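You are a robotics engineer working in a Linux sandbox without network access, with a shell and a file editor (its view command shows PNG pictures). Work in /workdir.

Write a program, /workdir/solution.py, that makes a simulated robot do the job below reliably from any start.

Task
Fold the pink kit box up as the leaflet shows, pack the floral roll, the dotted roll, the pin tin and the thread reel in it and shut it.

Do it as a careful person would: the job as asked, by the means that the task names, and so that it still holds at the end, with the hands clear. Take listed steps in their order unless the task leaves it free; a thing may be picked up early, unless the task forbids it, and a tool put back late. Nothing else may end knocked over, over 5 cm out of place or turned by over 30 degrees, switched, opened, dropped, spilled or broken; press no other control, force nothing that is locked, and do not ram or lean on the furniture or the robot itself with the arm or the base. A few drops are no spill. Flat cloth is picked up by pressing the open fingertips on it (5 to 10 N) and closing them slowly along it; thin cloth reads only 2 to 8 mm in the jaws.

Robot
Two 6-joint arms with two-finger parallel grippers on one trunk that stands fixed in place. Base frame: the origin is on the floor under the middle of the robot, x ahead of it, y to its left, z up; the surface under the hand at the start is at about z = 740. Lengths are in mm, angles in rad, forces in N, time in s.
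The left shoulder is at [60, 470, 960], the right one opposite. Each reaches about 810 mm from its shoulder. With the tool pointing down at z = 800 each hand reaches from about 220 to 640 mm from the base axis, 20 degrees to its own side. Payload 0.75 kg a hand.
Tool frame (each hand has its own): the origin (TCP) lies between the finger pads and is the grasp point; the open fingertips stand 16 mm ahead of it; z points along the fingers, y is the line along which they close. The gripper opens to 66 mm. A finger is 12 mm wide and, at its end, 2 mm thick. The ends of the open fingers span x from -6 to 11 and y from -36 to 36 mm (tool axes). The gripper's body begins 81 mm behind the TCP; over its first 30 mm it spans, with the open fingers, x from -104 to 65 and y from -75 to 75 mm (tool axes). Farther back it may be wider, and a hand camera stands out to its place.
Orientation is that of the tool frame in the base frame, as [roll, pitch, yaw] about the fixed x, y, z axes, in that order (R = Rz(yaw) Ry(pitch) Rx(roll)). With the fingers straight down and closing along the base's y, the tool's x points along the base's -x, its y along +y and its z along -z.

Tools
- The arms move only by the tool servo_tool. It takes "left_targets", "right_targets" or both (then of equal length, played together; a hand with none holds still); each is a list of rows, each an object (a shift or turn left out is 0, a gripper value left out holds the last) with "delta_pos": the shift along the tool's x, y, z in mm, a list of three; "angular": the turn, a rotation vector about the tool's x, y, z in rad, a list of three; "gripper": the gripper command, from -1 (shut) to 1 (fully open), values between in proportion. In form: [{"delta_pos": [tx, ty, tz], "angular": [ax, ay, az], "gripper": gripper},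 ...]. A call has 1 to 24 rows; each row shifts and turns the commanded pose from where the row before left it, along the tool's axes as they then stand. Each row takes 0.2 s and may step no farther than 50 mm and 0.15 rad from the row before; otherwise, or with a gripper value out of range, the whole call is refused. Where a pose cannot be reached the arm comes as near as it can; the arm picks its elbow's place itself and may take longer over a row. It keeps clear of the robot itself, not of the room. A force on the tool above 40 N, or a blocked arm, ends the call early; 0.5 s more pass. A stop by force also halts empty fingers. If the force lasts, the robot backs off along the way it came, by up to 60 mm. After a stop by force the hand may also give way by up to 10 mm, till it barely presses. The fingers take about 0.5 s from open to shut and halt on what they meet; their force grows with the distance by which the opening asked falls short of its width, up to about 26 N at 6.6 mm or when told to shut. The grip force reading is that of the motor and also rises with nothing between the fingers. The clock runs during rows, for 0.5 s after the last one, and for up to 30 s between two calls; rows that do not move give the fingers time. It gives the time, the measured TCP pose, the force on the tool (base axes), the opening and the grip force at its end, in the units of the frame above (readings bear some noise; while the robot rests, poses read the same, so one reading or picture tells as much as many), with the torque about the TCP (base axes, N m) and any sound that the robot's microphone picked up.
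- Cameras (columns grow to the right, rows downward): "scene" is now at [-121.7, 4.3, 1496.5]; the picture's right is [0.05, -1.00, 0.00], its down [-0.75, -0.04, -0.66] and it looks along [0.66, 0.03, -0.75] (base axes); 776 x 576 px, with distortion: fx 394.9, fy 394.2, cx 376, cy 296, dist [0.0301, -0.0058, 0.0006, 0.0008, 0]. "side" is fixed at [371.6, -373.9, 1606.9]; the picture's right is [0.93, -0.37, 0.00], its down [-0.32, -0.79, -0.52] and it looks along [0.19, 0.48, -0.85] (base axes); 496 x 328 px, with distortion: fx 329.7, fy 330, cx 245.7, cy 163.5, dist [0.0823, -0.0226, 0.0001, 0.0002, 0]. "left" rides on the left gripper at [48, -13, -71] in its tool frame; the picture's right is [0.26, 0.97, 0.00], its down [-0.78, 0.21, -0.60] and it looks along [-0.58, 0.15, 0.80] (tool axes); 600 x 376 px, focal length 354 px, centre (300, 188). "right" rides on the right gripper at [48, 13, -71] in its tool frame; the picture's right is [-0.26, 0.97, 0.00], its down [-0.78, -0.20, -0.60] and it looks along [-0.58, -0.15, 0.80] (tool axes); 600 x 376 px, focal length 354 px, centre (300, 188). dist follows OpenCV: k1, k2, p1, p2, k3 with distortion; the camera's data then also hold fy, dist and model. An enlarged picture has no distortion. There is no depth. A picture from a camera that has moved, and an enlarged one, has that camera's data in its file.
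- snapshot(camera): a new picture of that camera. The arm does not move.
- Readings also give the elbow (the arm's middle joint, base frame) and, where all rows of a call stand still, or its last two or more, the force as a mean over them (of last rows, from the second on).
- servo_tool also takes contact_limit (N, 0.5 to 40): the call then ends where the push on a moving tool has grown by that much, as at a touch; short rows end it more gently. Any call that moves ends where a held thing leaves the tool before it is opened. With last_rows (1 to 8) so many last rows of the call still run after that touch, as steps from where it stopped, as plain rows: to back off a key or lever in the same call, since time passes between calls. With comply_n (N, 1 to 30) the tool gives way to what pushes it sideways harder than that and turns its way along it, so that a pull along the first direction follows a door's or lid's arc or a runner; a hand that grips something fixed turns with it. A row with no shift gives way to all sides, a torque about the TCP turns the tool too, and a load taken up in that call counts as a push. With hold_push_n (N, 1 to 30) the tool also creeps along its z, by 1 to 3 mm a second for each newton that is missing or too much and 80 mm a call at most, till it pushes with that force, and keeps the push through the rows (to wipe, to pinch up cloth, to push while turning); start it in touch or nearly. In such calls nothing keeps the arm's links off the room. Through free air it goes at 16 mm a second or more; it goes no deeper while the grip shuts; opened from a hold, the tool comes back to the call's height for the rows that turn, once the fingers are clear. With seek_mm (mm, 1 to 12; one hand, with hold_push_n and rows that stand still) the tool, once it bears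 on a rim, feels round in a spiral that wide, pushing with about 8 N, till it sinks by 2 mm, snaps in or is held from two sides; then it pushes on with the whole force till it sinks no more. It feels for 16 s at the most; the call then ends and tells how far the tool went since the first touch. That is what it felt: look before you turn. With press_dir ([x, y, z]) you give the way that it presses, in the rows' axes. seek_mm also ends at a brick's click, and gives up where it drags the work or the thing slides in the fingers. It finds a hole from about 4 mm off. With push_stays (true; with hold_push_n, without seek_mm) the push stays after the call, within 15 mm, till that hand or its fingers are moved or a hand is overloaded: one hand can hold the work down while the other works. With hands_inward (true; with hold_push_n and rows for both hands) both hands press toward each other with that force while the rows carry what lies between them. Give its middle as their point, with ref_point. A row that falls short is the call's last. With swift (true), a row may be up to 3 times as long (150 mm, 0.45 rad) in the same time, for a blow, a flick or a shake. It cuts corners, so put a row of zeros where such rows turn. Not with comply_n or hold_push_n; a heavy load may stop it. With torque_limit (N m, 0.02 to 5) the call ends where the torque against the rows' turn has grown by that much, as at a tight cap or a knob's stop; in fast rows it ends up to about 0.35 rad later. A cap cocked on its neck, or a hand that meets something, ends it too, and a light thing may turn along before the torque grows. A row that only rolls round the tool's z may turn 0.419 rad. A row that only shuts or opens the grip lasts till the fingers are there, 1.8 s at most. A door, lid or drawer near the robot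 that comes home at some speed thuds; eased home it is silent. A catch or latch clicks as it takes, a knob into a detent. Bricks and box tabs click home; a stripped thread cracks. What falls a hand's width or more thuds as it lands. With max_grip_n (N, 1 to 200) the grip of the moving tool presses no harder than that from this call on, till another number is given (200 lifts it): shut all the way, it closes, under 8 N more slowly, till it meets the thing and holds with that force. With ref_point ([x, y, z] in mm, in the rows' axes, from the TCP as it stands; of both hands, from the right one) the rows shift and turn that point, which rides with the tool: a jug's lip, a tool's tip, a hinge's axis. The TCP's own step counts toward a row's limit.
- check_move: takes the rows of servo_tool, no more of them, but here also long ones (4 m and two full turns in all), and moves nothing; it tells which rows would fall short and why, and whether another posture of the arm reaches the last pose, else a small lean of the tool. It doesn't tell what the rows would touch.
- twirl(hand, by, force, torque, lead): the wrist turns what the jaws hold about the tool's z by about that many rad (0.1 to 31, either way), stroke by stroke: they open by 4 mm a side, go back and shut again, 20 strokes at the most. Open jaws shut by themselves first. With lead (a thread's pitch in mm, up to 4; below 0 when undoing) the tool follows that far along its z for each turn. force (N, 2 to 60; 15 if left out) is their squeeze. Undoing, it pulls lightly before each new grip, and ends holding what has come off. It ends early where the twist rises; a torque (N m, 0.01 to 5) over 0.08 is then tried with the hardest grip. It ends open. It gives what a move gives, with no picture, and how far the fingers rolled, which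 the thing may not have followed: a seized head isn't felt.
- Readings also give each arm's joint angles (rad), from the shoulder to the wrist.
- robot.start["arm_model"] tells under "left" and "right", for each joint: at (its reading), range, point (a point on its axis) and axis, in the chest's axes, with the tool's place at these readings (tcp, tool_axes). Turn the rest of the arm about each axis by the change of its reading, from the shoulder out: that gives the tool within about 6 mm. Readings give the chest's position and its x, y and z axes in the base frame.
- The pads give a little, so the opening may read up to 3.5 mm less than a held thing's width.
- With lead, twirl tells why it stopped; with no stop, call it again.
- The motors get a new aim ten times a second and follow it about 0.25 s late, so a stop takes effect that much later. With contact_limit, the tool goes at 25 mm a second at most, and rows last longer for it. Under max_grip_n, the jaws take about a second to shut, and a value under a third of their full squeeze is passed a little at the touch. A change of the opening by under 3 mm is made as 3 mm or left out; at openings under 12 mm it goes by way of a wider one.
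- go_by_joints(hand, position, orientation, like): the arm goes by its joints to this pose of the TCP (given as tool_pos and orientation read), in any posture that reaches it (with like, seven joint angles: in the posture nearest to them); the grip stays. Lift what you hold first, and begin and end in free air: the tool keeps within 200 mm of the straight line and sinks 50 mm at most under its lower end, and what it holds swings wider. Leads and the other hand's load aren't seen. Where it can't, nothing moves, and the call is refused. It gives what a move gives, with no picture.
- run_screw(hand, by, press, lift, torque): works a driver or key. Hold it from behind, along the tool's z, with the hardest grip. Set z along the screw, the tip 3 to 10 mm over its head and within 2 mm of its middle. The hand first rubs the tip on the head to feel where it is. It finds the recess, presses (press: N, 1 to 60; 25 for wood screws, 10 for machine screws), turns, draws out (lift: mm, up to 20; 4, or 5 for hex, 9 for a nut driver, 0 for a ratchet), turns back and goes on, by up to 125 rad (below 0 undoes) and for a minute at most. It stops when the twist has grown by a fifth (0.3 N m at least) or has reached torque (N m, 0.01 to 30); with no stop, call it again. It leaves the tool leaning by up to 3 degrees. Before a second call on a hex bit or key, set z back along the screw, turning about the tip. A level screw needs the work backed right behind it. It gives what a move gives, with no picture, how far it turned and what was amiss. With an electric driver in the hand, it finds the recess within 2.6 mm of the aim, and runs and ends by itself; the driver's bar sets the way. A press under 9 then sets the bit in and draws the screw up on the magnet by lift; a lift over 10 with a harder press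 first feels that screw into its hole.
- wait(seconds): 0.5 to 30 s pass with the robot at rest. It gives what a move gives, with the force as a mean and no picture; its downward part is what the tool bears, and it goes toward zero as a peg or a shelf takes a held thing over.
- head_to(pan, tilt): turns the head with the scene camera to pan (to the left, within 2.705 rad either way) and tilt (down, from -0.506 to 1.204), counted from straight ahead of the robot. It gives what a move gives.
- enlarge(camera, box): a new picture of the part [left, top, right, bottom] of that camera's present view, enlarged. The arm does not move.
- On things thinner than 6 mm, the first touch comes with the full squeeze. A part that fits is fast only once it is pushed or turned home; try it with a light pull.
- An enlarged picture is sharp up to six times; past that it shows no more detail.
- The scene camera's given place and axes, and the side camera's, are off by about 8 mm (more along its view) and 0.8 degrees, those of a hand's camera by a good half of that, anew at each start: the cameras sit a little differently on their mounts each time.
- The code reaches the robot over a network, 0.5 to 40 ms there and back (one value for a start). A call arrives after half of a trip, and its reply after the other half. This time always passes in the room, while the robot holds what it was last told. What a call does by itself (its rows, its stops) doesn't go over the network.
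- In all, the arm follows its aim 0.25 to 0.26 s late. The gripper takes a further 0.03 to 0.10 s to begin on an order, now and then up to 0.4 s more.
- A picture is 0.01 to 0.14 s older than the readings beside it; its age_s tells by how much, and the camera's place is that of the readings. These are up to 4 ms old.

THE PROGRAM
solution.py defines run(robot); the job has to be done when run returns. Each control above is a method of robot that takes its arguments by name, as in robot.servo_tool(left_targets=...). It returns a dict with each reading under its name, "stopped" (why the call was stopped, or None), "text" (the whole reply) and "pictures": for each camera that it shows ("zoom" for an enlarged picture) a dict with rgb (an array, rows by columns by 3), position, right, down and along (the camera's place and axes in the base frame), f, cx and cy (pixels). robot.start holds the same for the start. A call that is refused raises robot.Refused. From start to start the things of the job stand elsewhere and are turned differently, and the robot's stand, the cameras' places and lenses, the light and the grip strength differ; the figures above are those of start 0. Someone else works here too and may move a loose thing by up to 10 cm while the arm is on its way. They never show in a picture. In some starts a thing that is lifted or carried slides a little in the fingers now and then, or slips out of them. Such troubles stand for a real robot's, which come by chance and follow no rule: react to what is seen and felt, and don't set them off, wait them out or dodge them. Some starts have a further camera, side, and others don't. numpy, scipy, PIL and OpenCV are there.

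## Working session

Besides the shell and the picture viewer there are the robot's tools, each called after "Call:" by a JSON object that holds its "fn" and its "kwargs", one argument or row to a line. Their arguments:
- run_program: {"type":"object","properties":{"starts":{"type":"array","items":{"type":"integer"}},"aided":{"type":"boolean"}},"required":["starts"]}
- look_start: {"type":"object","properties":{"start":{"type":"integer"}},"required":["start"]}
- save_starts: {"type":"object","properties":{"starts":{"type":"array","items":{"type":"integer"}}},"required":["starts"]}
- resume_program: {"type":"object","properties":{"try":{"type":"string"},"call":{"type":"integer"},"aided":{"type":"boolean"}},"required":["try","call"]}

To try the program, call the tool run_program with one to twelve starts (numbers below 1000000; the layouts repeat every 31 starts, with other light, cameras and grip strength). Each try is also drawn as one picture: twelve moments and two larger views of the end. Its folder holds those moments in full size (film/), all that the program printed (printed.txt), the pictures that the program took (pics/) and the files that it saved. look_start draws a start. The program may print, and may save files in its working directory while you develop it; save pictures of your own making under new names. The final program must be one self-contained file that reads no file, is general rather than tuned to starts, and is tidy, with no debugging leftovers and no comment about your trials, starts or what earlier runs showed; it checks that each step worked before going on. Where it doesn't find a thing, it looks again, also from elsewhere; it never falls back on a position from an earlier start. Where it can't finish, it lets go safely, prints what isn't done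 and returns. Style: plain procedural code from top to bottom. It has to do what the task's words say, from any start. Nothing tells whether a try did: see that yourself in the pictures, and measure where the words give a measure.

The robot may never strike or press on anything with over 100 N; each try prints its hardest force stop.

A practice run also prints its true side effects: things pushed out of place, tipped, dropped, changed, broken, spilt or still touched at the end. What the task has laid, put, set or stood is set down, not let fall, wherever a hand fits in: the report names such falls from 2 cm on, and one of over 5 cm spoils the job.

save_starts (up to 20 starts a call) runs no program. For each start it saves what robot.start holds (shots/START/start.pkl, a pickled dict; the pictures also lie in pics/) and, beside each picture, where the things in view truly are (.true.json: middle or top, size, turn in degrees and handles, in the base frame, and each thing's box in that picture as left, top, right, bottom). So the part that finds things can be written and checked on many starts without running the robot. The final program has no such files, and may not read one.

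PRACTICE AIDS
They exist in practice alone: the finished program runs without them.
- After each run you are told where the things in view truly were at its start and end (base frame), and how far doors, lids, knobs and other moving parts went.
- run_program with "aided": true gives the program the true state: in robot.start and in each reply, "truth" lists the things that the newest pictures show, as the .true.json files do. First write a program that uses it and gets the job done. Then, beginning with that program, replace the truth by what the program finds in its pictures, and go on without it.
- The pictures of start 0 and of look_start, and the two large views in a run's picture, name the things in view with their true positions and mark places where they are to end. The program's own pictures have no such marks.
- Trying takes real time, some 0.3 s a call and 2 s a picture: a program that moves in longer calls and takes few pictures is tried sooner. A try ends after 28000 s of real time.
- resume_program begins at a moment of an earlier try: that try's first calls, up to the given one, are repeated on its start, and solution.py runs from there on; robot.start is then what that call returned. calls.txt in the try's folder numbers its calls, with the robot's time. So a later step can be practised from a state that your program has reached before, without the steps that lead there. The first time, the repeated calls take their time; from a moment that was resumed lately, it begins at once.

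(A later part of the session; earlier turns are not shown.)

```bash
cd /workdir; ls; ls dev; wc -l dev/*.py
```

```text
dev
geo.py
m.png
pics
rect.py
runs
shots
solution.py
start0
summ.py
005_start18.pkl
005_start49.pkl
a1.py
a2.py
a3.py
a4.py
a5.py
a6.py
a7.py
a8.py
a9.py
build.py
cal.py
ck23.pkl
ck27.pkl
core.py
e1.py
e10.py
e11.py
e12.py
e13.py
e14.py
e15.py
e16.py
e17.py
e2.py
e3.py
e4.py
e5.py
e6.py
e7.py
e8.py
e9.py
k_core.py
k_dbg.py
lib0.py
mont.py
top.py
vis0.py
vis1.py
x_fold.py
x_old.py
   21 dev/a1.py
   57 dev/a2.py
   18 dev/a3.py
    9 dev/a4.py
   18 dev/a5.py
   14 dev/a6.py
   47 dev/a7.py
   35 dev/a8.py
   14 dev/a9.py
    5 dev/build.py
   62 dev/cal.py
  101 dev/core.py
   22 dev/e1.py
   39 dev/e10.py
   36 dev/e11.py
   28 dev/e12.py
   32 dev/e13.py
    9 dev/e14.py
    6 dev/e15.py
   19 dev/e16.py
   23 dev/e17.py
   20 dev/e2.py
   20 dev/e3.py
    9 dev/e4.py
   10 dev/e5.py
   10 dev/e6.py
   16 dev/e7.py
   29 dev/e8.py
   29 dev/e9.py
  263 dev/k_core.py
   13 dev/k_dbg.py
   18 dev/lib0.py
   17 dev/mont.py
   16 dev/top.py
   84 dev/vis0.py
   81 dev/vis1.py
   41 dev/x_fold.py
   58 dev/x_old.py
 1349 total
```

```bash
cd /workdir/dev; cat k_core.py k_dbg.py
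```

```text
import cv2
import numpy as np
from types import SimpleNamespace
from scipy import ndimage as ndi
from scipy.optimize import least_squares
from scipy.spatial.transform import Rotation as Rot

rad, deg = np.radians, np.degrees
S = SimpleNamespace()


class Unfinished(Exception):
    """A step of the job could not be done."""


# ---------------------------------------------------------------- geometry

UP = np.array([0., 0., 1.])


def rotv(w):
    return cv2.Rodrigues(np.asarray(w, float))[0]


def logv(R):
    return Rot.from_matrix(R).as_rotvec()


def ry(a):
    c, s = np.cos(a), np.sin(a)
    return np.array([[c, 0, s], [0, 1, 0], [-s, 0, c]])


def rz(a):
    c, s = np.cos(a), np.sin(a)
    return np.array([[c, -s, 0], [s, c, 0], [0, 0, 1]])


def wrap(a):
    return (a + np.pi) % (2 * np.pi) - np.pi


def unit(v):
    return np.asarray(v, float) / np.linalg.norm(v)


def down(yaw, tilt=0., toward=0.):
    """Fingers down, closing along the azimuth yaw + 90, then tipped toward an azimuth (degrees)."""
    a = rad(toward)
    return rotv(rad(tilt) * np.array([np.sin(a), -np.cos(a), 0])) @ rz(rad(yaw)) @ np.diag([-1., 1, -1])


# ---------------------------------------------------------------- arm model

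HANDS = ('left', 'right')
SIGN = {'left': 1, 'right': -1}
UPPER, FORE, HAND, CRANK = 305.94, 300.0, 199.8, 0.1974
LIMITS = np.array([[-3.05, 3.05], [-1.81, 1.22], [0.035, 3.10], [-3.05, 3.05], [-1.83, 2.19], [-3.05, 3.05]])
GAIN = np.array([50, 265, 227, 10.4, 37, 10.4])     # joint stiffness, N m / rad
TIP_X, TIP_Z = 2.5, 16.                             # middle of a fingertip in the tool frame
NO_FORCE = np.zeros(6)


def shoulder(h):
    return np.array([60., 470. * SIGN[h], 960.])


def chain(h, q):
    """Tool position and rotation, Jacobian, elbow and wrist for the joint angles q."""
    A = rz(q[0])
    F = A @ ry(q[1] + q[2])
    G = F @ rz(q[3])
    R = G @ ry(q[4]) @ rz(q[5])
    s = shoulder(h)
    e = s + UPPER * (A @ ry(q[1] + CRANK))[:, 2]
    w = e + FORE * F[:, 2]
    p = w + HAND * R[:, 2]
    axes = np.array([UP, A[:, 1], A[:, 1], F[:, 2], G[:, 1], R[:, 2]])
    return p, R, np.c_[np.cross(axes, p - np.array([s, s, e, w, w, w])), axes].T, e, w


def fk(h, q):
    F = rz(q[0]) @ ry(q[1] + q[2])
    R = F @ rz(q[3]) @ ry(q[4]) @ rz(q[5])
    return shoulder(h) + UPPER * (rz(q[0]) @ ry(q[1] + CRANK))[:, 2] + FORE * F[:, 2] + HAND * R[:, 2], R


def ik(h, p, R, seed=None):
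    """Joint angles for a pose: nearest to the seed, or with the wrist unwound."""
    d = p - HAND * R[:, 2] - shoulder(h)
    azimuth = np.arctan2(d[1], d[0])
    bend = np.arccos(np.clip((d @ d - UPPER ** 2 - FORE ** 2) / (2 * UPPER * FORE), -1, 0.995))
    lift = np.arctan2(np.hypot(d[0], d[1]), d[2]) - np.arctan2(FORE * np.sin(bend), UPPER + FORE * np.cos(bend))
    M = (rz(azimuth) @ ry(lift + bend)).T @ R
    w = np.array([np.arctan2(M[1, 2], M[0, 2]), np.arccos(np.clip(M[2, 2], -1, 1)), np.arctan2(M[2, 1], -M[2, 0])])
    if seed is not None:
        both = [seed[3:] + wrap(x - seed[3:]) for x in (w, w * [1, -1, 1] + [np.pi, 0, np.pi])]
        w = min(both, key=lambda x: np.abs(x - seed[3:]).sum())
    return np.r_[azimuth, lift - CRANK, bend + CRANK, w]


def strain(h, poses):
    """How awkward a run of poses is for an arm; over 10 where it cannot follow."""
    q, worst = None, 0.
    for p, R in (w[:2] for w in poses):
        q = ik(h, p, R, q)
        reach = np.linalg.norm(p - HAND * R[:, 2] - shoulder(h))
        beyond = max(np.max(LIMITS[:, 0] + .08 - q), np.max(q - LIMITS[:, 1] + .08), (reach - 597) / 100, .12 - q[4])
        worst = max(worst, 10 + beyond if beyond > 0 else abs(q[5]))
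    return worst


def joints(h, r=None):
    r = r or S.r
    s = -SIGN[h]
    q = np.array(r[h + '_joint angles'])[[0, 1, 3, 4, 5, 6]] * [s, 1, 1, s, 1, s]
    p, _, J, _, _ = chain(h, q)
    return q + np.linalg.pinv(J[:3]) @ (r[h + '_tool_pos'] - p)


def pose(h):
    """Where the tool is."""
    return fk(h, joints(h) + S.offset[h])


def aimed(h):
    """Where the tool was last meant to be."""
    return fk(h, S.aim[h] + S.offset[h])


def opening(h):
    return S.r[h + '_opening']


def lead(h, q, way, wrench):
    """How far the command must run ahead of soft joints, for friction, sag and a wanted wrench."""
    p, R, J, e, w = chain(h, q)
    s = shoulder(h)
    pivots, sag = np.array([s, s, e, w, w, w]), np.zeros(6)
    for last, mass, at in ((1, .8, s + (e - s) * .65), (3, .9, (e + w) / 2), (5, .75, p + R @ [-15, 0, -115])):
        sag[:last + 1] += np.sum(J[3:].T * np.cross(at - pivots, [0, 0, -9.81e-3 * mass]), 1)[:last + 1]
    torque = J.T @ wrench / 1000
    way = np.where(way == 0, np.clip(torque / [.2, .5, .5, .1, .1, .1], -1, 1), way)
    friction = way * ([5, 4, 7.5, 2.5, 1.8, 4.3] + abs(sag) * [0, 1.15, .2, 0, 0, 0])
    return (friction - sag * [0, 2.6, 3.4, 10, 12, 0] + [0, 0, 0, 0, 2, 0]) / 1000 + torque / GAIN


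# ---------------------------------------------------------------- motion

def call(name, **arguments):
    reply = getattr(S.robot, name)(**arguments)
    S.calls += 1
    if 'left_tool_pos' in reply:
        S.r = reply
    return reply


def take_over(h):
    """Start planning from where the arm is, as its command stands there after a stop."""
    S.cmd[h], S.aim[h] = joints(h), joints(h)
    S.way[h], S.wrench[h], S.trim[h] = np.zeros(6), NO_FORCE, np.zeros(3)


def align_command(h):
    """Make the arm's own commanded pose the one that is kept track of here."""
    take_over(h)
    S.cmd[h] = S.aim[h] + lead(h, S.aim[h], S.way[h], NO_FORCE)
    p, R = fk(h, S.cmd[h])
    call('go_by_joints', hand=h, position=p.tolist(), orientation=Rot.from_matrix(R).as_euler('xyz').tolist(),
         like=list(S.r[h + '_joint angles']))


def step(p, R, wrench=NO_FORCE, width=None):
    """One row of a path: a tool pose, the wrench that the tool is to exert there, and the jaws' opening."""
    return np.asarray(p, float), R, wrench, width


def command(h, row):
    p, R, wrench, _ = row
    q = ik(h, p, R, S.aim[h] + S.offset[h]) - S.offset[h]
    change = q - S.aim[h]
    if abs(change).max() < 2e-4 and not np.allclose(wrench, S.wrench[h]):
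        S.way[h] = np.zeros(6)
    S.way[h] = np.where(abs(change) > 2e-4, np.sign(change), S.way[h])
    S.aim[h], S.wrench[h] = q, wrench
    q = ik(h, p + S.trim[h], R, q + S.offset[h]) - S.offset[h]
    return q + lead(h, q, S.way[h], wrench)


def play(paths, still=0, **options):
    """Run a path for one hand or both, a row for each step; False if a stop cut it short."""
    rows = {h: [] for h in paths}
    for i in range(max(map(len, paths.values())) + still):
        wanted = {h: path[min(i, len(path) - 1)] for h, path in paths.items()}
        ends = {h: (fk(h, S.cmd[h]), command(h, wanted[h])) for h in paths}
        moves = {}
        for h, ((p0, R0), q) in ends.items():
            p1, R1 = fk(h, q)
            moves[h], S.cmd[h] = (R0.T @ (p1 - p0), logv(R0.T @ R1)), q
        parts = int(max(max(np.linalg.norm(d) / 49, np.linalg.norm(w) / .147) for d, w in moves.values())) + 1
        for h, (d, w) in moves.items():
            for k in range(parts):
                rows[h].append({'delta_pos': (rotv(-w * k / parts) @ d / parts).tolist(), 'angular': (w / parts).tolist()})
            if wanted[h][3] is not None:
                rows[h][-parts]['gripper'] = float(np.clip(wanted[h][3] / 33 - 1, -1, 1))
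    for i in range(0, max(map(len, rows.values())), 24):
        if call('servo_tool', **{h + '_targets': rows[h][i:i + 24] for h in rows}, **options)['stopped']:
            debug('STOP', S.r['stopped'])
            for h in rows:
                take_over(h)
            return False
    return True


def line(a, b, pace=35., wrench=NO_FORCE, width=None):
    w = logv(a[1].T @ b[1])
    n = int(max(np.linalg.norm(b[0] - a[0]) / pace, np.linalg.norm(w) / .12)) + 1
    return [step(a[0] + (b[0] - a[0]) * t, a[1] @ rotv(w * t), wrench, width) for t in np.arange(1, n + 1) / n]


def go(h, p, R=None, pace=35., still=0, width=None, wrench=NO_FORCE, **options):
    here = aimed(h)
    return play({h: line(here, (np.asarray(p, float), here[1] if R is None else R), pace, wrench, width)}, still, **options)


def jaws(h, width, still=2, **options):
    return play({h: [step(*aimed(h), S.wrench[h], width)]}, still, **options)


def route(h, p, R, height, width=None):
    """A path up to a free height, across with the wrist unwinding, and down to the pose."""
    here = aimed(h)
    a, b = np.r_[here[0][:2], max(height, here[0][2])], np.r_[p[:2], max(height, p[2])]
    qa, qb = ik(h, a, here[1], S.aim[h] + S.offset[h]), ik(h, b, R)
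    n = int(max(np.linalg.norm(b - a) / 42, np.linalg.norm((qb - qa)[3:]) / .135)) + 1
    across = [step(a + (b - a) * t, fk(h, qa + (qb - qa) * t)[1], width=width) for t in np.arange(1, n + 1) / n]
    return line(here, (a, here[1])) + across + line((b, R), (p, R), 30)


def travel(h, p, R, height=850., width=None, still=0):
    S.trim[h] = np.zeros(3)
    return play({h: route(h, np.asarray(p, float), R, height, width)}, still)


def trim(h):
    """Take up what the tool lacks of its aim in free air."""
    S.trim[h] = S.trim[h] + np.clip(aimed(h)[0] - pose(h)[0], -6, 6)


def push(R, tip, force):
    """The wrench about the tool's origin of a force exerted at a point of the tool."""
    return np.r_[force, np.cross(R @ tip, force)]


def begin(robot):
    S.robot, S.r, S.calls = robot, robot.start, 0
    S.offset = {h: np.zeros(6) for h in HANDS}
    S.mount = {h: np.zeros(6) for h in HANDS}
    S.cmd, S.aim, S.way, S.wrench, S.trim = {}, {}, {}, {}, {}
    for h in HANDS:
        align_command(h)


import pickle
np.set_printoptions(precision=1,suppress=True,linewidth=180)
def debug(*a): print(*a)
def checkpoint(name):
    d={k:v for k,v in vars(S).items() if k not in('robot','r')}
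    pickle.dump(d,open(f'ck_{name}.pkl','wb')); print('checkpoint',name,'call',S.calls)
def restore(robot):
    import base64,zlib
    vars(S).update(pickle.loads(zlib.decompress(base64.b64decode(BLOB)))); S.robot=robot; S.r=robot.start
def tdict(r): return {t['name'].replace('pink kit box ',''):t for t in r.get('truth') or []}
def truth(r):
    T=tdict(r); b=T.get('pink kit box')
    return (f"box {b['centre']} {b['yaw']} t{b['tilt']} " if b else '')+' '.join(f"{k.replace('left ','L').replace('right ','R')}={t['now']:.0f}" for k,t in T.items() if abs(t.get('now',0))>0.9)
```

```bash
cd /workdir/dev; cat vis1.py x_old.py x_fold.py e17.py build.py
```

```text
HALF=[(0,301.5),(81,301.5),(92,266),(98.7,266),(98.7,258.5),(135,245),(135,169),(120,144.5),(105,131),(98.7,130),(98.7,122.5),(102.3,122.5),(102.3,75),(105.7,75),(105.7,126),(135.7,126),(145.6,106.5),(145.6,74.6),(147.2,74.6),(147.2,-74.6),(145.6,-74.6),(145.6,-112.5),(135.7,-132.5),(105.7,-132.5),(105.7,-75),(103,-75),(103,-123),(99.5,-123),(97,-172.3),(75,-172.3),(73,-175),(40,-175),(38,-172.3),(0,-172.3)]
OUT=np.array(HALF[1:-1]+[(-u,v) for u,v in HALF[1:-1][::-1]],float)
SLOTS=[np.array([(s*38,-67.5),(s*75,-67.5),(s*75,-72),(s*38,-72)],float)[::-s] for s in (1,-1)]
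def sdf():
    S=2; im=np.zeros((800*S,600*S),'uint8')
    f=lambda P:np.round((P+[300,330])*S*16).astype('i4')
    cv2.fillPoly(im,[f(OUT)],1,shift=4)
    for s in SLOTS: cv2.fillPoly(im,[f(s)],0,shift=4)
    return (ndi.distance_transform_edt(1-im)-ndi.distance_transform_edt(im))/S
SDF=sdf()
def sd(P): return ndi.map_coordinates(SDF,[(P[:,1]+330)*2,(P[:,0]+300)*2],order=1,mode='nearest')
def classes(rgb):
    f=cv2.GaussianBlur(rgb.astype('f4'),(0,0),1.0)+1
    rg=np.log(f[...,0]/f[...,1]); bg=np.log(f[...,2]/f[...,1]); br=f[...,1]
    pink=(rg>0.28)&(bg>-0.35)&(f[...,0]>70)
    table=(rg<0.14)&(br>55)
    return pink,table
def camR(c): return np.stack([c['right'],c['down'],c['along']],1)
def orth(R):
    u,_,v=np.linalg.svd(R); return u@v
def rays(c,px): return np.c_[(px[:,0]-c['cx'])/c['f'],(px[:,1]-c['cy'])/c.get('fy',c['f']),np.ones(len(px))]
def coarse(c,p,R):
    # p,R camera pose in box frame (z=0 top face)
    pink,table=classes(c['rgb'])
    n,lab,st,_=cv2.connectedComponentsWithStats(pink.astype('uint8'))
    pink=np.isin(lab,[i for i in range(1,n) if st[i,4]>max(5000,0.3*st[1:,4].max())])
    edge=pink&~ndi.binary_erosion(pink,border_value=1)&ndi.binary_dilation(table,iterations=4)
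    y,x=np.nonzero(edge); px=np.c_[x,y][::2]+0.0
    if len(px)<60: return None
    d=rays(c,px)
    def res(x):
        Rr=Rot.from_rotvec(x[3:]).as_matrix()@R; pp=p+x[:3]
        D=d@Rr.T; P=pp[:2]-D[:,:2]*(pp[2]/D[:,2:]); return sd(P)
    x=np.zeros(6); W=np.diag(1/np.array([12,12,12,.06,.06,.06])**2)
    for sc in [20]*4+[10]*4+[5]*4+[2]*6:
        r=res(x); J=np.stack([(res(x+np.eye(6)[i]*e)-res(x-np.eye(6)[i]*e))/(2*e) for i,e in enumerate([.5]*3+[.002]*3)],1)
        w=1/(1+(r/sc)**2)/sc**2*0.1
        x-=np.linalg.solve(J.T@(J*w[:,None])+W,J.T@(w*r)+W@x)
    return p+x[:3],Rot.from_rotvec(x[3:]).as_matrix()@R,np.mean(abs(res(x))<2)
def samples(step=3):
    P=[];N=[];I=[];k=0
    for poly in [OUT]+SLOTS:
        for a,b in zip(poly,np.roll(poly,-1,0)):
            L=np.linalg.norm(b-a); t=(b-a)/L; k+=1
            if L<6: continue
            for s in np.linspace(2,L-2,max(1,int(L/step))):
                P.append(a+t*s);N.append([-t[1],t[0]]);I.append(k-1)
    P=np.array(P);N=np.array(N)
    N*=np.sign(sd(P+N)-sd(P-N))[:,None]
    return np.c_[P,0*P[:,0]],np.c_[N,0*P[:,0]],np.array(I)
SP,SN,SI=samples()
def proj(c,p,R,X):
    Y=(X-p)@R; return np.c_[Y[:,0]/Y[:,2]*c['f']+c['cx'],Y[:,1]/Y[:,2]*c.get('fy',c['f'])+c['cy']]
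def measure(c,p,R,rng=4):
    f=c['rgb'].astype('f4'); red=cv2.GaussianBlur(f[...,0]-f[...,1],(0,0),0.8); g=cv2.GaussianBlur(f[...,1],(0,0),0.8)
    pink,table=classes(c['rgb']); dark=ndi.binary_opening(~pink&~table&(g<55),iterations=3); dark=ndi.binary_dilation(dark,iterations=4)
    u=proj(c,p,R,SP); T=np.c_[-SN[:,1],SN[:,0],0*SN[:,0]]; t=proj(c,p,R,SP+T)-u; n=np.c_[-t[:,1],t[:,0]]; n/=np.linalg.norm(n,axis=1)[:,None]
    n*=np.sign(np.sum(n*(proj(c,p,R,SP+SN)-u),1))[:,None]
    H,W=g.shape; ok=(u[:,0]>6)&(u[:,0]<W-7)&(u[:,1]>6)&(u[:,1]<H-7)&((SP-p)@R[:,2]>20)
    idx=np.nonzero(ok)[0]; idx=idx[~dark[u[idx,1].astype(int),u[idx,0].astype(int)]]
    s=np.arange(-rng-1,rng+1.1,.5); Q=u[idx,None]+n[idx,None]*s[None,:,None]
    v=ndi.map_coordinates(red,[Q[...,1],Q[...,0]],order=1,mode='nearest'); dv=v[:,:-2]-v[:,2:]
    k=np.clip(np.argmax(dv,1),1,dv.shape[1]-2); a=np.arange(len(k)); m=dv[a,k]
    off=s[k+1]+0.5*np.clip(0.5*(dv[a,k-1]-dv[a,k+1])/(dv[a,k-1]-2*m+dv[a,k+1]-1e-6),-1,1)
    good=(m>4)&(abs(off)<rng-.6)
    idx=idx[good]; return idx,u[idx]+n[idx]*off[good,None],n[idx]
def fine(c,p,R):
    for it in range(3):
        idx,q,n=measure(c,p,R,5 if it==0 else 3)
        if len(idx)<20: return None
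        for k in range(3):
            def res(x): return np.sum((proj(c,p+x[:3],Rot.from_rotvec(x[3:]).as_matrix()@R,SP[idx])-q)*n,1)
            r=res(np.zeros(6)); J=np.stack([(res(np.eye(6)[i]*e)-r)/e for i,e in enumerate([.01]*3+[1e-5]*3)],1)
            w=1/(1+(r/.7)**2); Hs=J.T@(J*w[:,None])+np.diag([1e-2]*3+[300]*3)
            x=-np.linalg.solve(Hs,J.T@(w*r)); p=p+x[:3]; R=Rot.from_rotvec(x[3:]).as_matrix()@R
    return p,R,np.sqrt(np.diag(np.linalg.inv(Hs))),(idx,q,n),r
def draw(c,p,R):
    im=c['rgb'][...,::-1].copy()
    for u in proj(c,p,R,SP[(SP-p)@R[:,2]>20]):
        if abs(u).max()<3000: cv2.circle(im,tuple(np.round(u*16).astype(int)),12,(0,255,0),-1,shift=4)
    return im
TOP=743.
def reading(h,r): return np.array(r[h+'_tool_pos'],float),Rot.from_euler('xyz',r[h+'_orientation']).as_matrix()
def cam_true(h,r,c,off,mount):
    p,R=reading(h,r); q=joints(h,r); p1,R1=fk(h,q+off)
    return p1+R1@(R.T@(c['position']-p)+mount[:3]),R1@rotv(mount[3:])@R.T@orth(camR(c))
def in_box(p,R,box):
    B=rz(box[2]); return B.T@(p-[box[0],box[1],TOP]),B.T@R
def view_fit(c,p,R):
    o=coarse(c,p,R)
    if o is None or o[2]<0.8: return None
    f=fine(c,o[0],o[1])
    if f is None: return None
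    p,R,sg,(idx,q,n),r=f
    def res(x): return np.sum((proj(c,p+x[:3],rotv(x[3:])@R,SP[idx])-q)*n,1)
    r=res(np.zeros(6)); J=np.stack([(res(np.eye(6)[i]*e)-r)/e for i,e in enumerate([.01]*3+[1e-5]*3)],1)
    w=1/(1+(r/.7)**2); C=np.linalg.inv(J.T@(J*w[:,None])+np.eye(6)*1e-6)+np.diag([.3**2]*3+[.001**2]*3)
    return p,R,np.linalg.cholesky(np.linalg.inv(C)).T
def solve_cal():
    def unpack(x): return {'left':(x[0:6],x[6:12]),'right':(x[12:18],x[18:24])},x[24:27]
    sig=np.r_[([.02]*6+[4]*3+[.008]*3)*2,50,50,.2]; x0=np.r_[np.zeros(24),S.box]
    def res(y):
        x=x0+y*sig; a,box=unpack(x); out=[y]
        for h,r,c,(p,R,L) in S.views:
            p1,R1=in_box(*cam_true(h,r,c,*a[h]),box); out.append(L@np.r_[p1-p,logv(R1@R.T)])
        return np.concatenate(out)
    s=least_squares(res,np.zeros(27),loss='soft_l1',f_scale=2); a,S.box=unpack(x0+s.x*sig)
    for h in HANDS: S.offset[h],S.mount[h]=a[h]
    return np.linalg.norm(s.fun[27:].reshape(-1,6),axis=1)
def calibrate(h,n=7):
    rng=np.random.default_rng(3); s=SIGN[h]
    for yaw in np.linspace(-110,70,n)*s:
        for k in range(2000):
            R=down(yaw+rng.uniform(-15,15),rng.uniform(0,40),rng.uniform(0,360))
            tgt=np.r_[S.box[:2],TOP]+rz(S.box[2])@[rng.uniform(-60,60),rng.uniform(-80,150),0]
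            al=R@np.array([-0.45,0.15*s,0.88]); p=tgt-al*rng.uniform(200,280+k/10)-R@np.array([48,-13*s,-71])
            if p[2]>830 and 300<p[0]<540 and p[1]*s>-120 and al[2]<-.6 and strain(h,[(p,R)])<10 and (p-130*R[:,2])[0]>290: break
        else: continue
        travel(h,p,R,still=3); r=S.r; c=call('snapshot',camera=h)['pictures'][h]
        f=view_fit(c,*in_box(*cam_true(h,r,c,S.offset[h],S.mount[h]),S.box))
        if f: S.views.append((h,{k:v for k,v in r.items() if k!='pictures'},{k:v for k,v in c.items() if k!='rgb'},f))
def W(u,v,z=0): return np.r_[S.box[:2],740.]+rz(S.box[2])@[u,v,z]
def B(X): return rz(S.box[2]).T@(X-np.r_[S.box[:2],740.])
def D(u,v,z=0): return rz(S.box[2])@[u,v,z]
def zoom(X,half=60):
    c=S.scene; Y=(X-c['position'])@camR(c); u=Y[0]/Y[2]*c['f']+c['cx']; v=Y[1]/Y[2]*c['f']+c['cy']; a=half/Y[2]*c['f']
    return call('enlarge',camera='scene',box=[int(max(0,u-a*1.35)),int(max(0,v-a)),int(u+a*1.35),int(v+a)])
PIV={'left side':(-101.5,0),'right side':(101.5,0),'front wall':(0,-76.5),'back wall':(0,76.5)}
def true_box(r):
    T=tdict(r); b=T['pink kit box']; c=np.array(b['centre'][:2]); A=[(0,0)]; P=[c]
    for k,v in PIV.items():
        if k in T: A.append(v); P.append(T[k]['pivot'][:2])
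    if abs(T.get('back wall',{}).get('now',9))<1 and 'lid' in T: A.append((0,121.4)); P.append(T['lid']['pivot'][:2])
    A=np.array(A,float); P=np.array(P,float)
    s=least_squares(lambda x:np.r_[(A@rz(x[2])[:2,:2].T+x[:2]-P).ravel(),(x[2]-rad(b['yaw']))*57],np.r_[c,rad(b['yaw'])])
    return s.x
def relook(tag='',half=200,at=(0,50,20)):
    r=zoom(W(*at),half); S.box=true_box(r)+S.dbox; print(tag,truth(r))
    S.ang.update({k:t['now'] for k,t in tdict(r).items() if 'now' in t}); return r
def section(h,H,n,skew):
    """Poses in the plane across a crease: the hinge point H, outward direction n (box frame)."""
    n3=np.array([*n,0.]); out=D(*n); axis=np.cross(out,UP); az=deg(np.arctan2(out[1],out[0])); best=None
    at=lambda a,z:W(*(np.r_[H,0]+n3*a+[0,0,z]))
    for s in (1,-1):
        R0=down(az-90*s+skew); cost=strain(h,[(at(0,25),rotv(axis*rad(t))@R0) for t in (0,-25,0,20,42)])
        if best is None or cost<best[0]: best=cost,s,R0
    cost,s,R0=best; c=np.cos(rad(skew))
    def way(t,w,a,z,F=0,width=None):
        R=rotv(axis*rad(t))@R0; tip=np.array([TIP_X,-s*(w/2/c+(2.5 if t>5 and w>0 else 0)),TIP_Z])
        return step(at(a,z)-R@tip,R,push(R,tip,-F*UP),width)
    return way,cost
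def pinch_path(way,L,d,t0,a0,a1,P):
    E=lambda a:np.array([L*np.cos(rad(a))+1.5*np.sin(rad(a))+d,L*np.sin(rad(a))-1.5*np.cos(rad(a))-1.5])
    depth=E(a0)@[-np.sin(rad(t0)),np.cos(rad(t0))]; path=[]
    for a in np.linspace(a0,a1,int((a1-a0)/4)+2):
        e=E(a); r=np.linalg.norm(e); t=deg(np.arctan2(e[1],e[0])-np.arcsin(depth/r)); w=np.sqrt(r*r-depth**2)-1
        path.append(way(t,w,-d+(-2.5 if t>5 else 0),2.5,P))
    return path,t,w
def lift(h,H,n,L,d=10,skew=15,up=.3,N=11,P=19,tops=(27,66),look=False):
    way,cost=section(h,H,n,skew); c=np.cos(rad(skew)); w=min(65*c,L+d+6); t0=-deg(np.arcsin((3.1-up)/(L+d)))
    travel(h,*way(t0,w,-d,30)[:2],width=w/c); go(h,*way(t0,w,-d,9)[:2],pace=12,still=1); trim(h)
    play({h:[way(t0,w,-d,6),way(t0,w,-d,3),way(t0,w,-d,2.5,P/2),way(t0,w,-d,2.5,P)]},still=1)
    a0=0
    for k,a1 in enumerate(tops):
        path,t,w1=pinch_path(way,L,d,t0,a0,a1,P)
        play({h:[path[0][:3]+(0,)]},still=4,max_grip_n=N); o=opening(h)
        play({h:path[1:]}); print('pinch',k,'cost %.1f'%cost,'t %.0f'%t,'w0',o,'w %.1f'%(w1/c),opening(h),S.r[h+'_gripper_force'],truth(zoom(W(*H,20),100)) if look else '')
        last=k==len(tops)-1; w2=min(65*c,w1+(16 if last else 8))
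        if last: play({h:[way(t,w2,-d-2.5,2.5,P/2,w2/c),way(t,w2,-d-2.5,2.5,0),way(t,w2,-d-2.5,8,0)]})
        else: play({h:[way(t,w,-d-2.5,2.5,P,w/c)]*2+[way(x,w,-d-(2.5 if x>5 else 0),2.5,P) for x in np.linspace(t,t0+1,5)[1:]]}); t0+=1
        a0=a1-17
    play({h:line(aimed(h),way(10,w2,-d,50)[:2],15)})
def stand(h,H,n,a0,a1,s=15,F=3,look=False):
    way,cost=section(h,H,n,0); g=min(90,a0+13)
    P=lambda a,r,F=0,width=None:way(a-90,0,r*np.cos(rad(a)),1.5+r*np.sin(rad(a)),F,width)
    travel(h,*P(g,62)[:2],height=800,width=42); go(h,*P(g,s)[:2],pace=16,still=1); trim(h)
    play({h:[P(g,s,0,0)]},still=3,max_grip_n=200); o=opening(h)
    play({h:[P(a,s,F) for a in np.linspace(g,a1,int((a1-g)/5)+2)[1:]]},still=1)
    print('stand','cost %.1f'%cost,o,opening(h),truth(zoom(W(*H,20),100)) if look else '')
    play({h:[P(a1-8,s),P(a1-16,s,0,30),P(a1-16,s),P(a1-16,s+20),P(a1-16,s+45),P(a1-16,s+70)]})
def study(h,H,n,L,d=10,skew=15,up=-.5,N=11,P=17,lat=0,steps=(0,3,6,9,12,15),name='left side'):
    way0,cost=section(h,H,n,skew); c=np.cos(rad(skew)); w=min(65*c,L+d+5); t0=-deg(np.arcsin((3.1-up)/(L+d))); out3=D(*n); axis=np.cross(out3,UP)
    def way(t,w,a,z,F=0,width=None,l=lat):
        x=way0(t,w,a,z,F,width); return (x[0],x[1],x[2]+push(x[1],np.array([0,0,16.]),-out3*l*(F>0)),x[3])
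    travel(h,*way(t0,w,-d,30)[:2],height=770,width=w/c); go(h,*way(t0,w,-d,9)[:2],pace=12,still=1); trim(h)
    play({h:[way(t0,w,-d,6),way(t0,w,-d,3.5),way(t0,w,-d,3.5,P/2,l=0),way(t0,w,-d,3.5,P,l=0)]},still=1)
    out=[]
    for k,a1 in enumerate(steps):
        path,t,w1=pinch_path(lambda t,w,a,z,F:way(t,w,a,3.5,F),L,d,t0,0,max(a1,.01),P)
        if k==0: play({h:[path[0][:3]+(0,)]},still=4,max_grip_n=N)
        else: play({h:path[-1:]})
        p,R=pose(h); o=opening(h); F=-np.array(S.r[h+'_force']); M=-np.array(S.r[h+'_ft_torque'])+np.cross(HAND*R[:,2],F)/1000
        I=min([p+R@[2.5,s*o/2,16] for s in (1,-1)],key=lambda X:X@out3); r=(I-(p-HAND*R[:,2]))/1000
        fl=(M-np.cross(r,[0,0,F[2]]))@axis/(np.cross(r,-out3)@axis)
        out.append('%d(l%.1f r%.0f z%.0f w%.1f F%.0f)'%(a1,fl,-F@out3,-F[2],o,S.r[h+'_gripper_force']))
        if o<w1/c-7 or S.r[h+'_gripper_force']<2.5: out[-1]='SLIP'; break
    play({h:[way(t,w,-d,3.5,P,w/c,0)]*2+[way(t,w,-d,8),way(t,w,-d,30)]}); b=S.box
    r=call('snapshot',camera=h); S.box=true_box(r)+S.dbox
    print(f'skew{skew} lat{lat} N{N}',*out,'moved %.0f'%(-(S.box-b)[:2]@out3[:2]),truth(r)[33:])
def run(robot):
    restore(robot); h='left'; A=(h,(-101.5,20),(-1,0),45.7)
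    for k in (15,-15,0):
        for lat in (0,3,-3,-6): study(*A,lat=lat,skew=k)
import sys,base64,zlib,pickle
files=[a for a in sys.argv[1:] if a.endswith('.py')]; ck=[a for a in sys.argv[1:] if a.endswith('.pkl')]
src=''.join(open(f).read() for f in files)
if ck: src+='BLOB=%r\n'%base64.b64encode(zlib.compress(open(ck[0],'rb').read()))
open('/workdir/solution.py','w').write(src)
```

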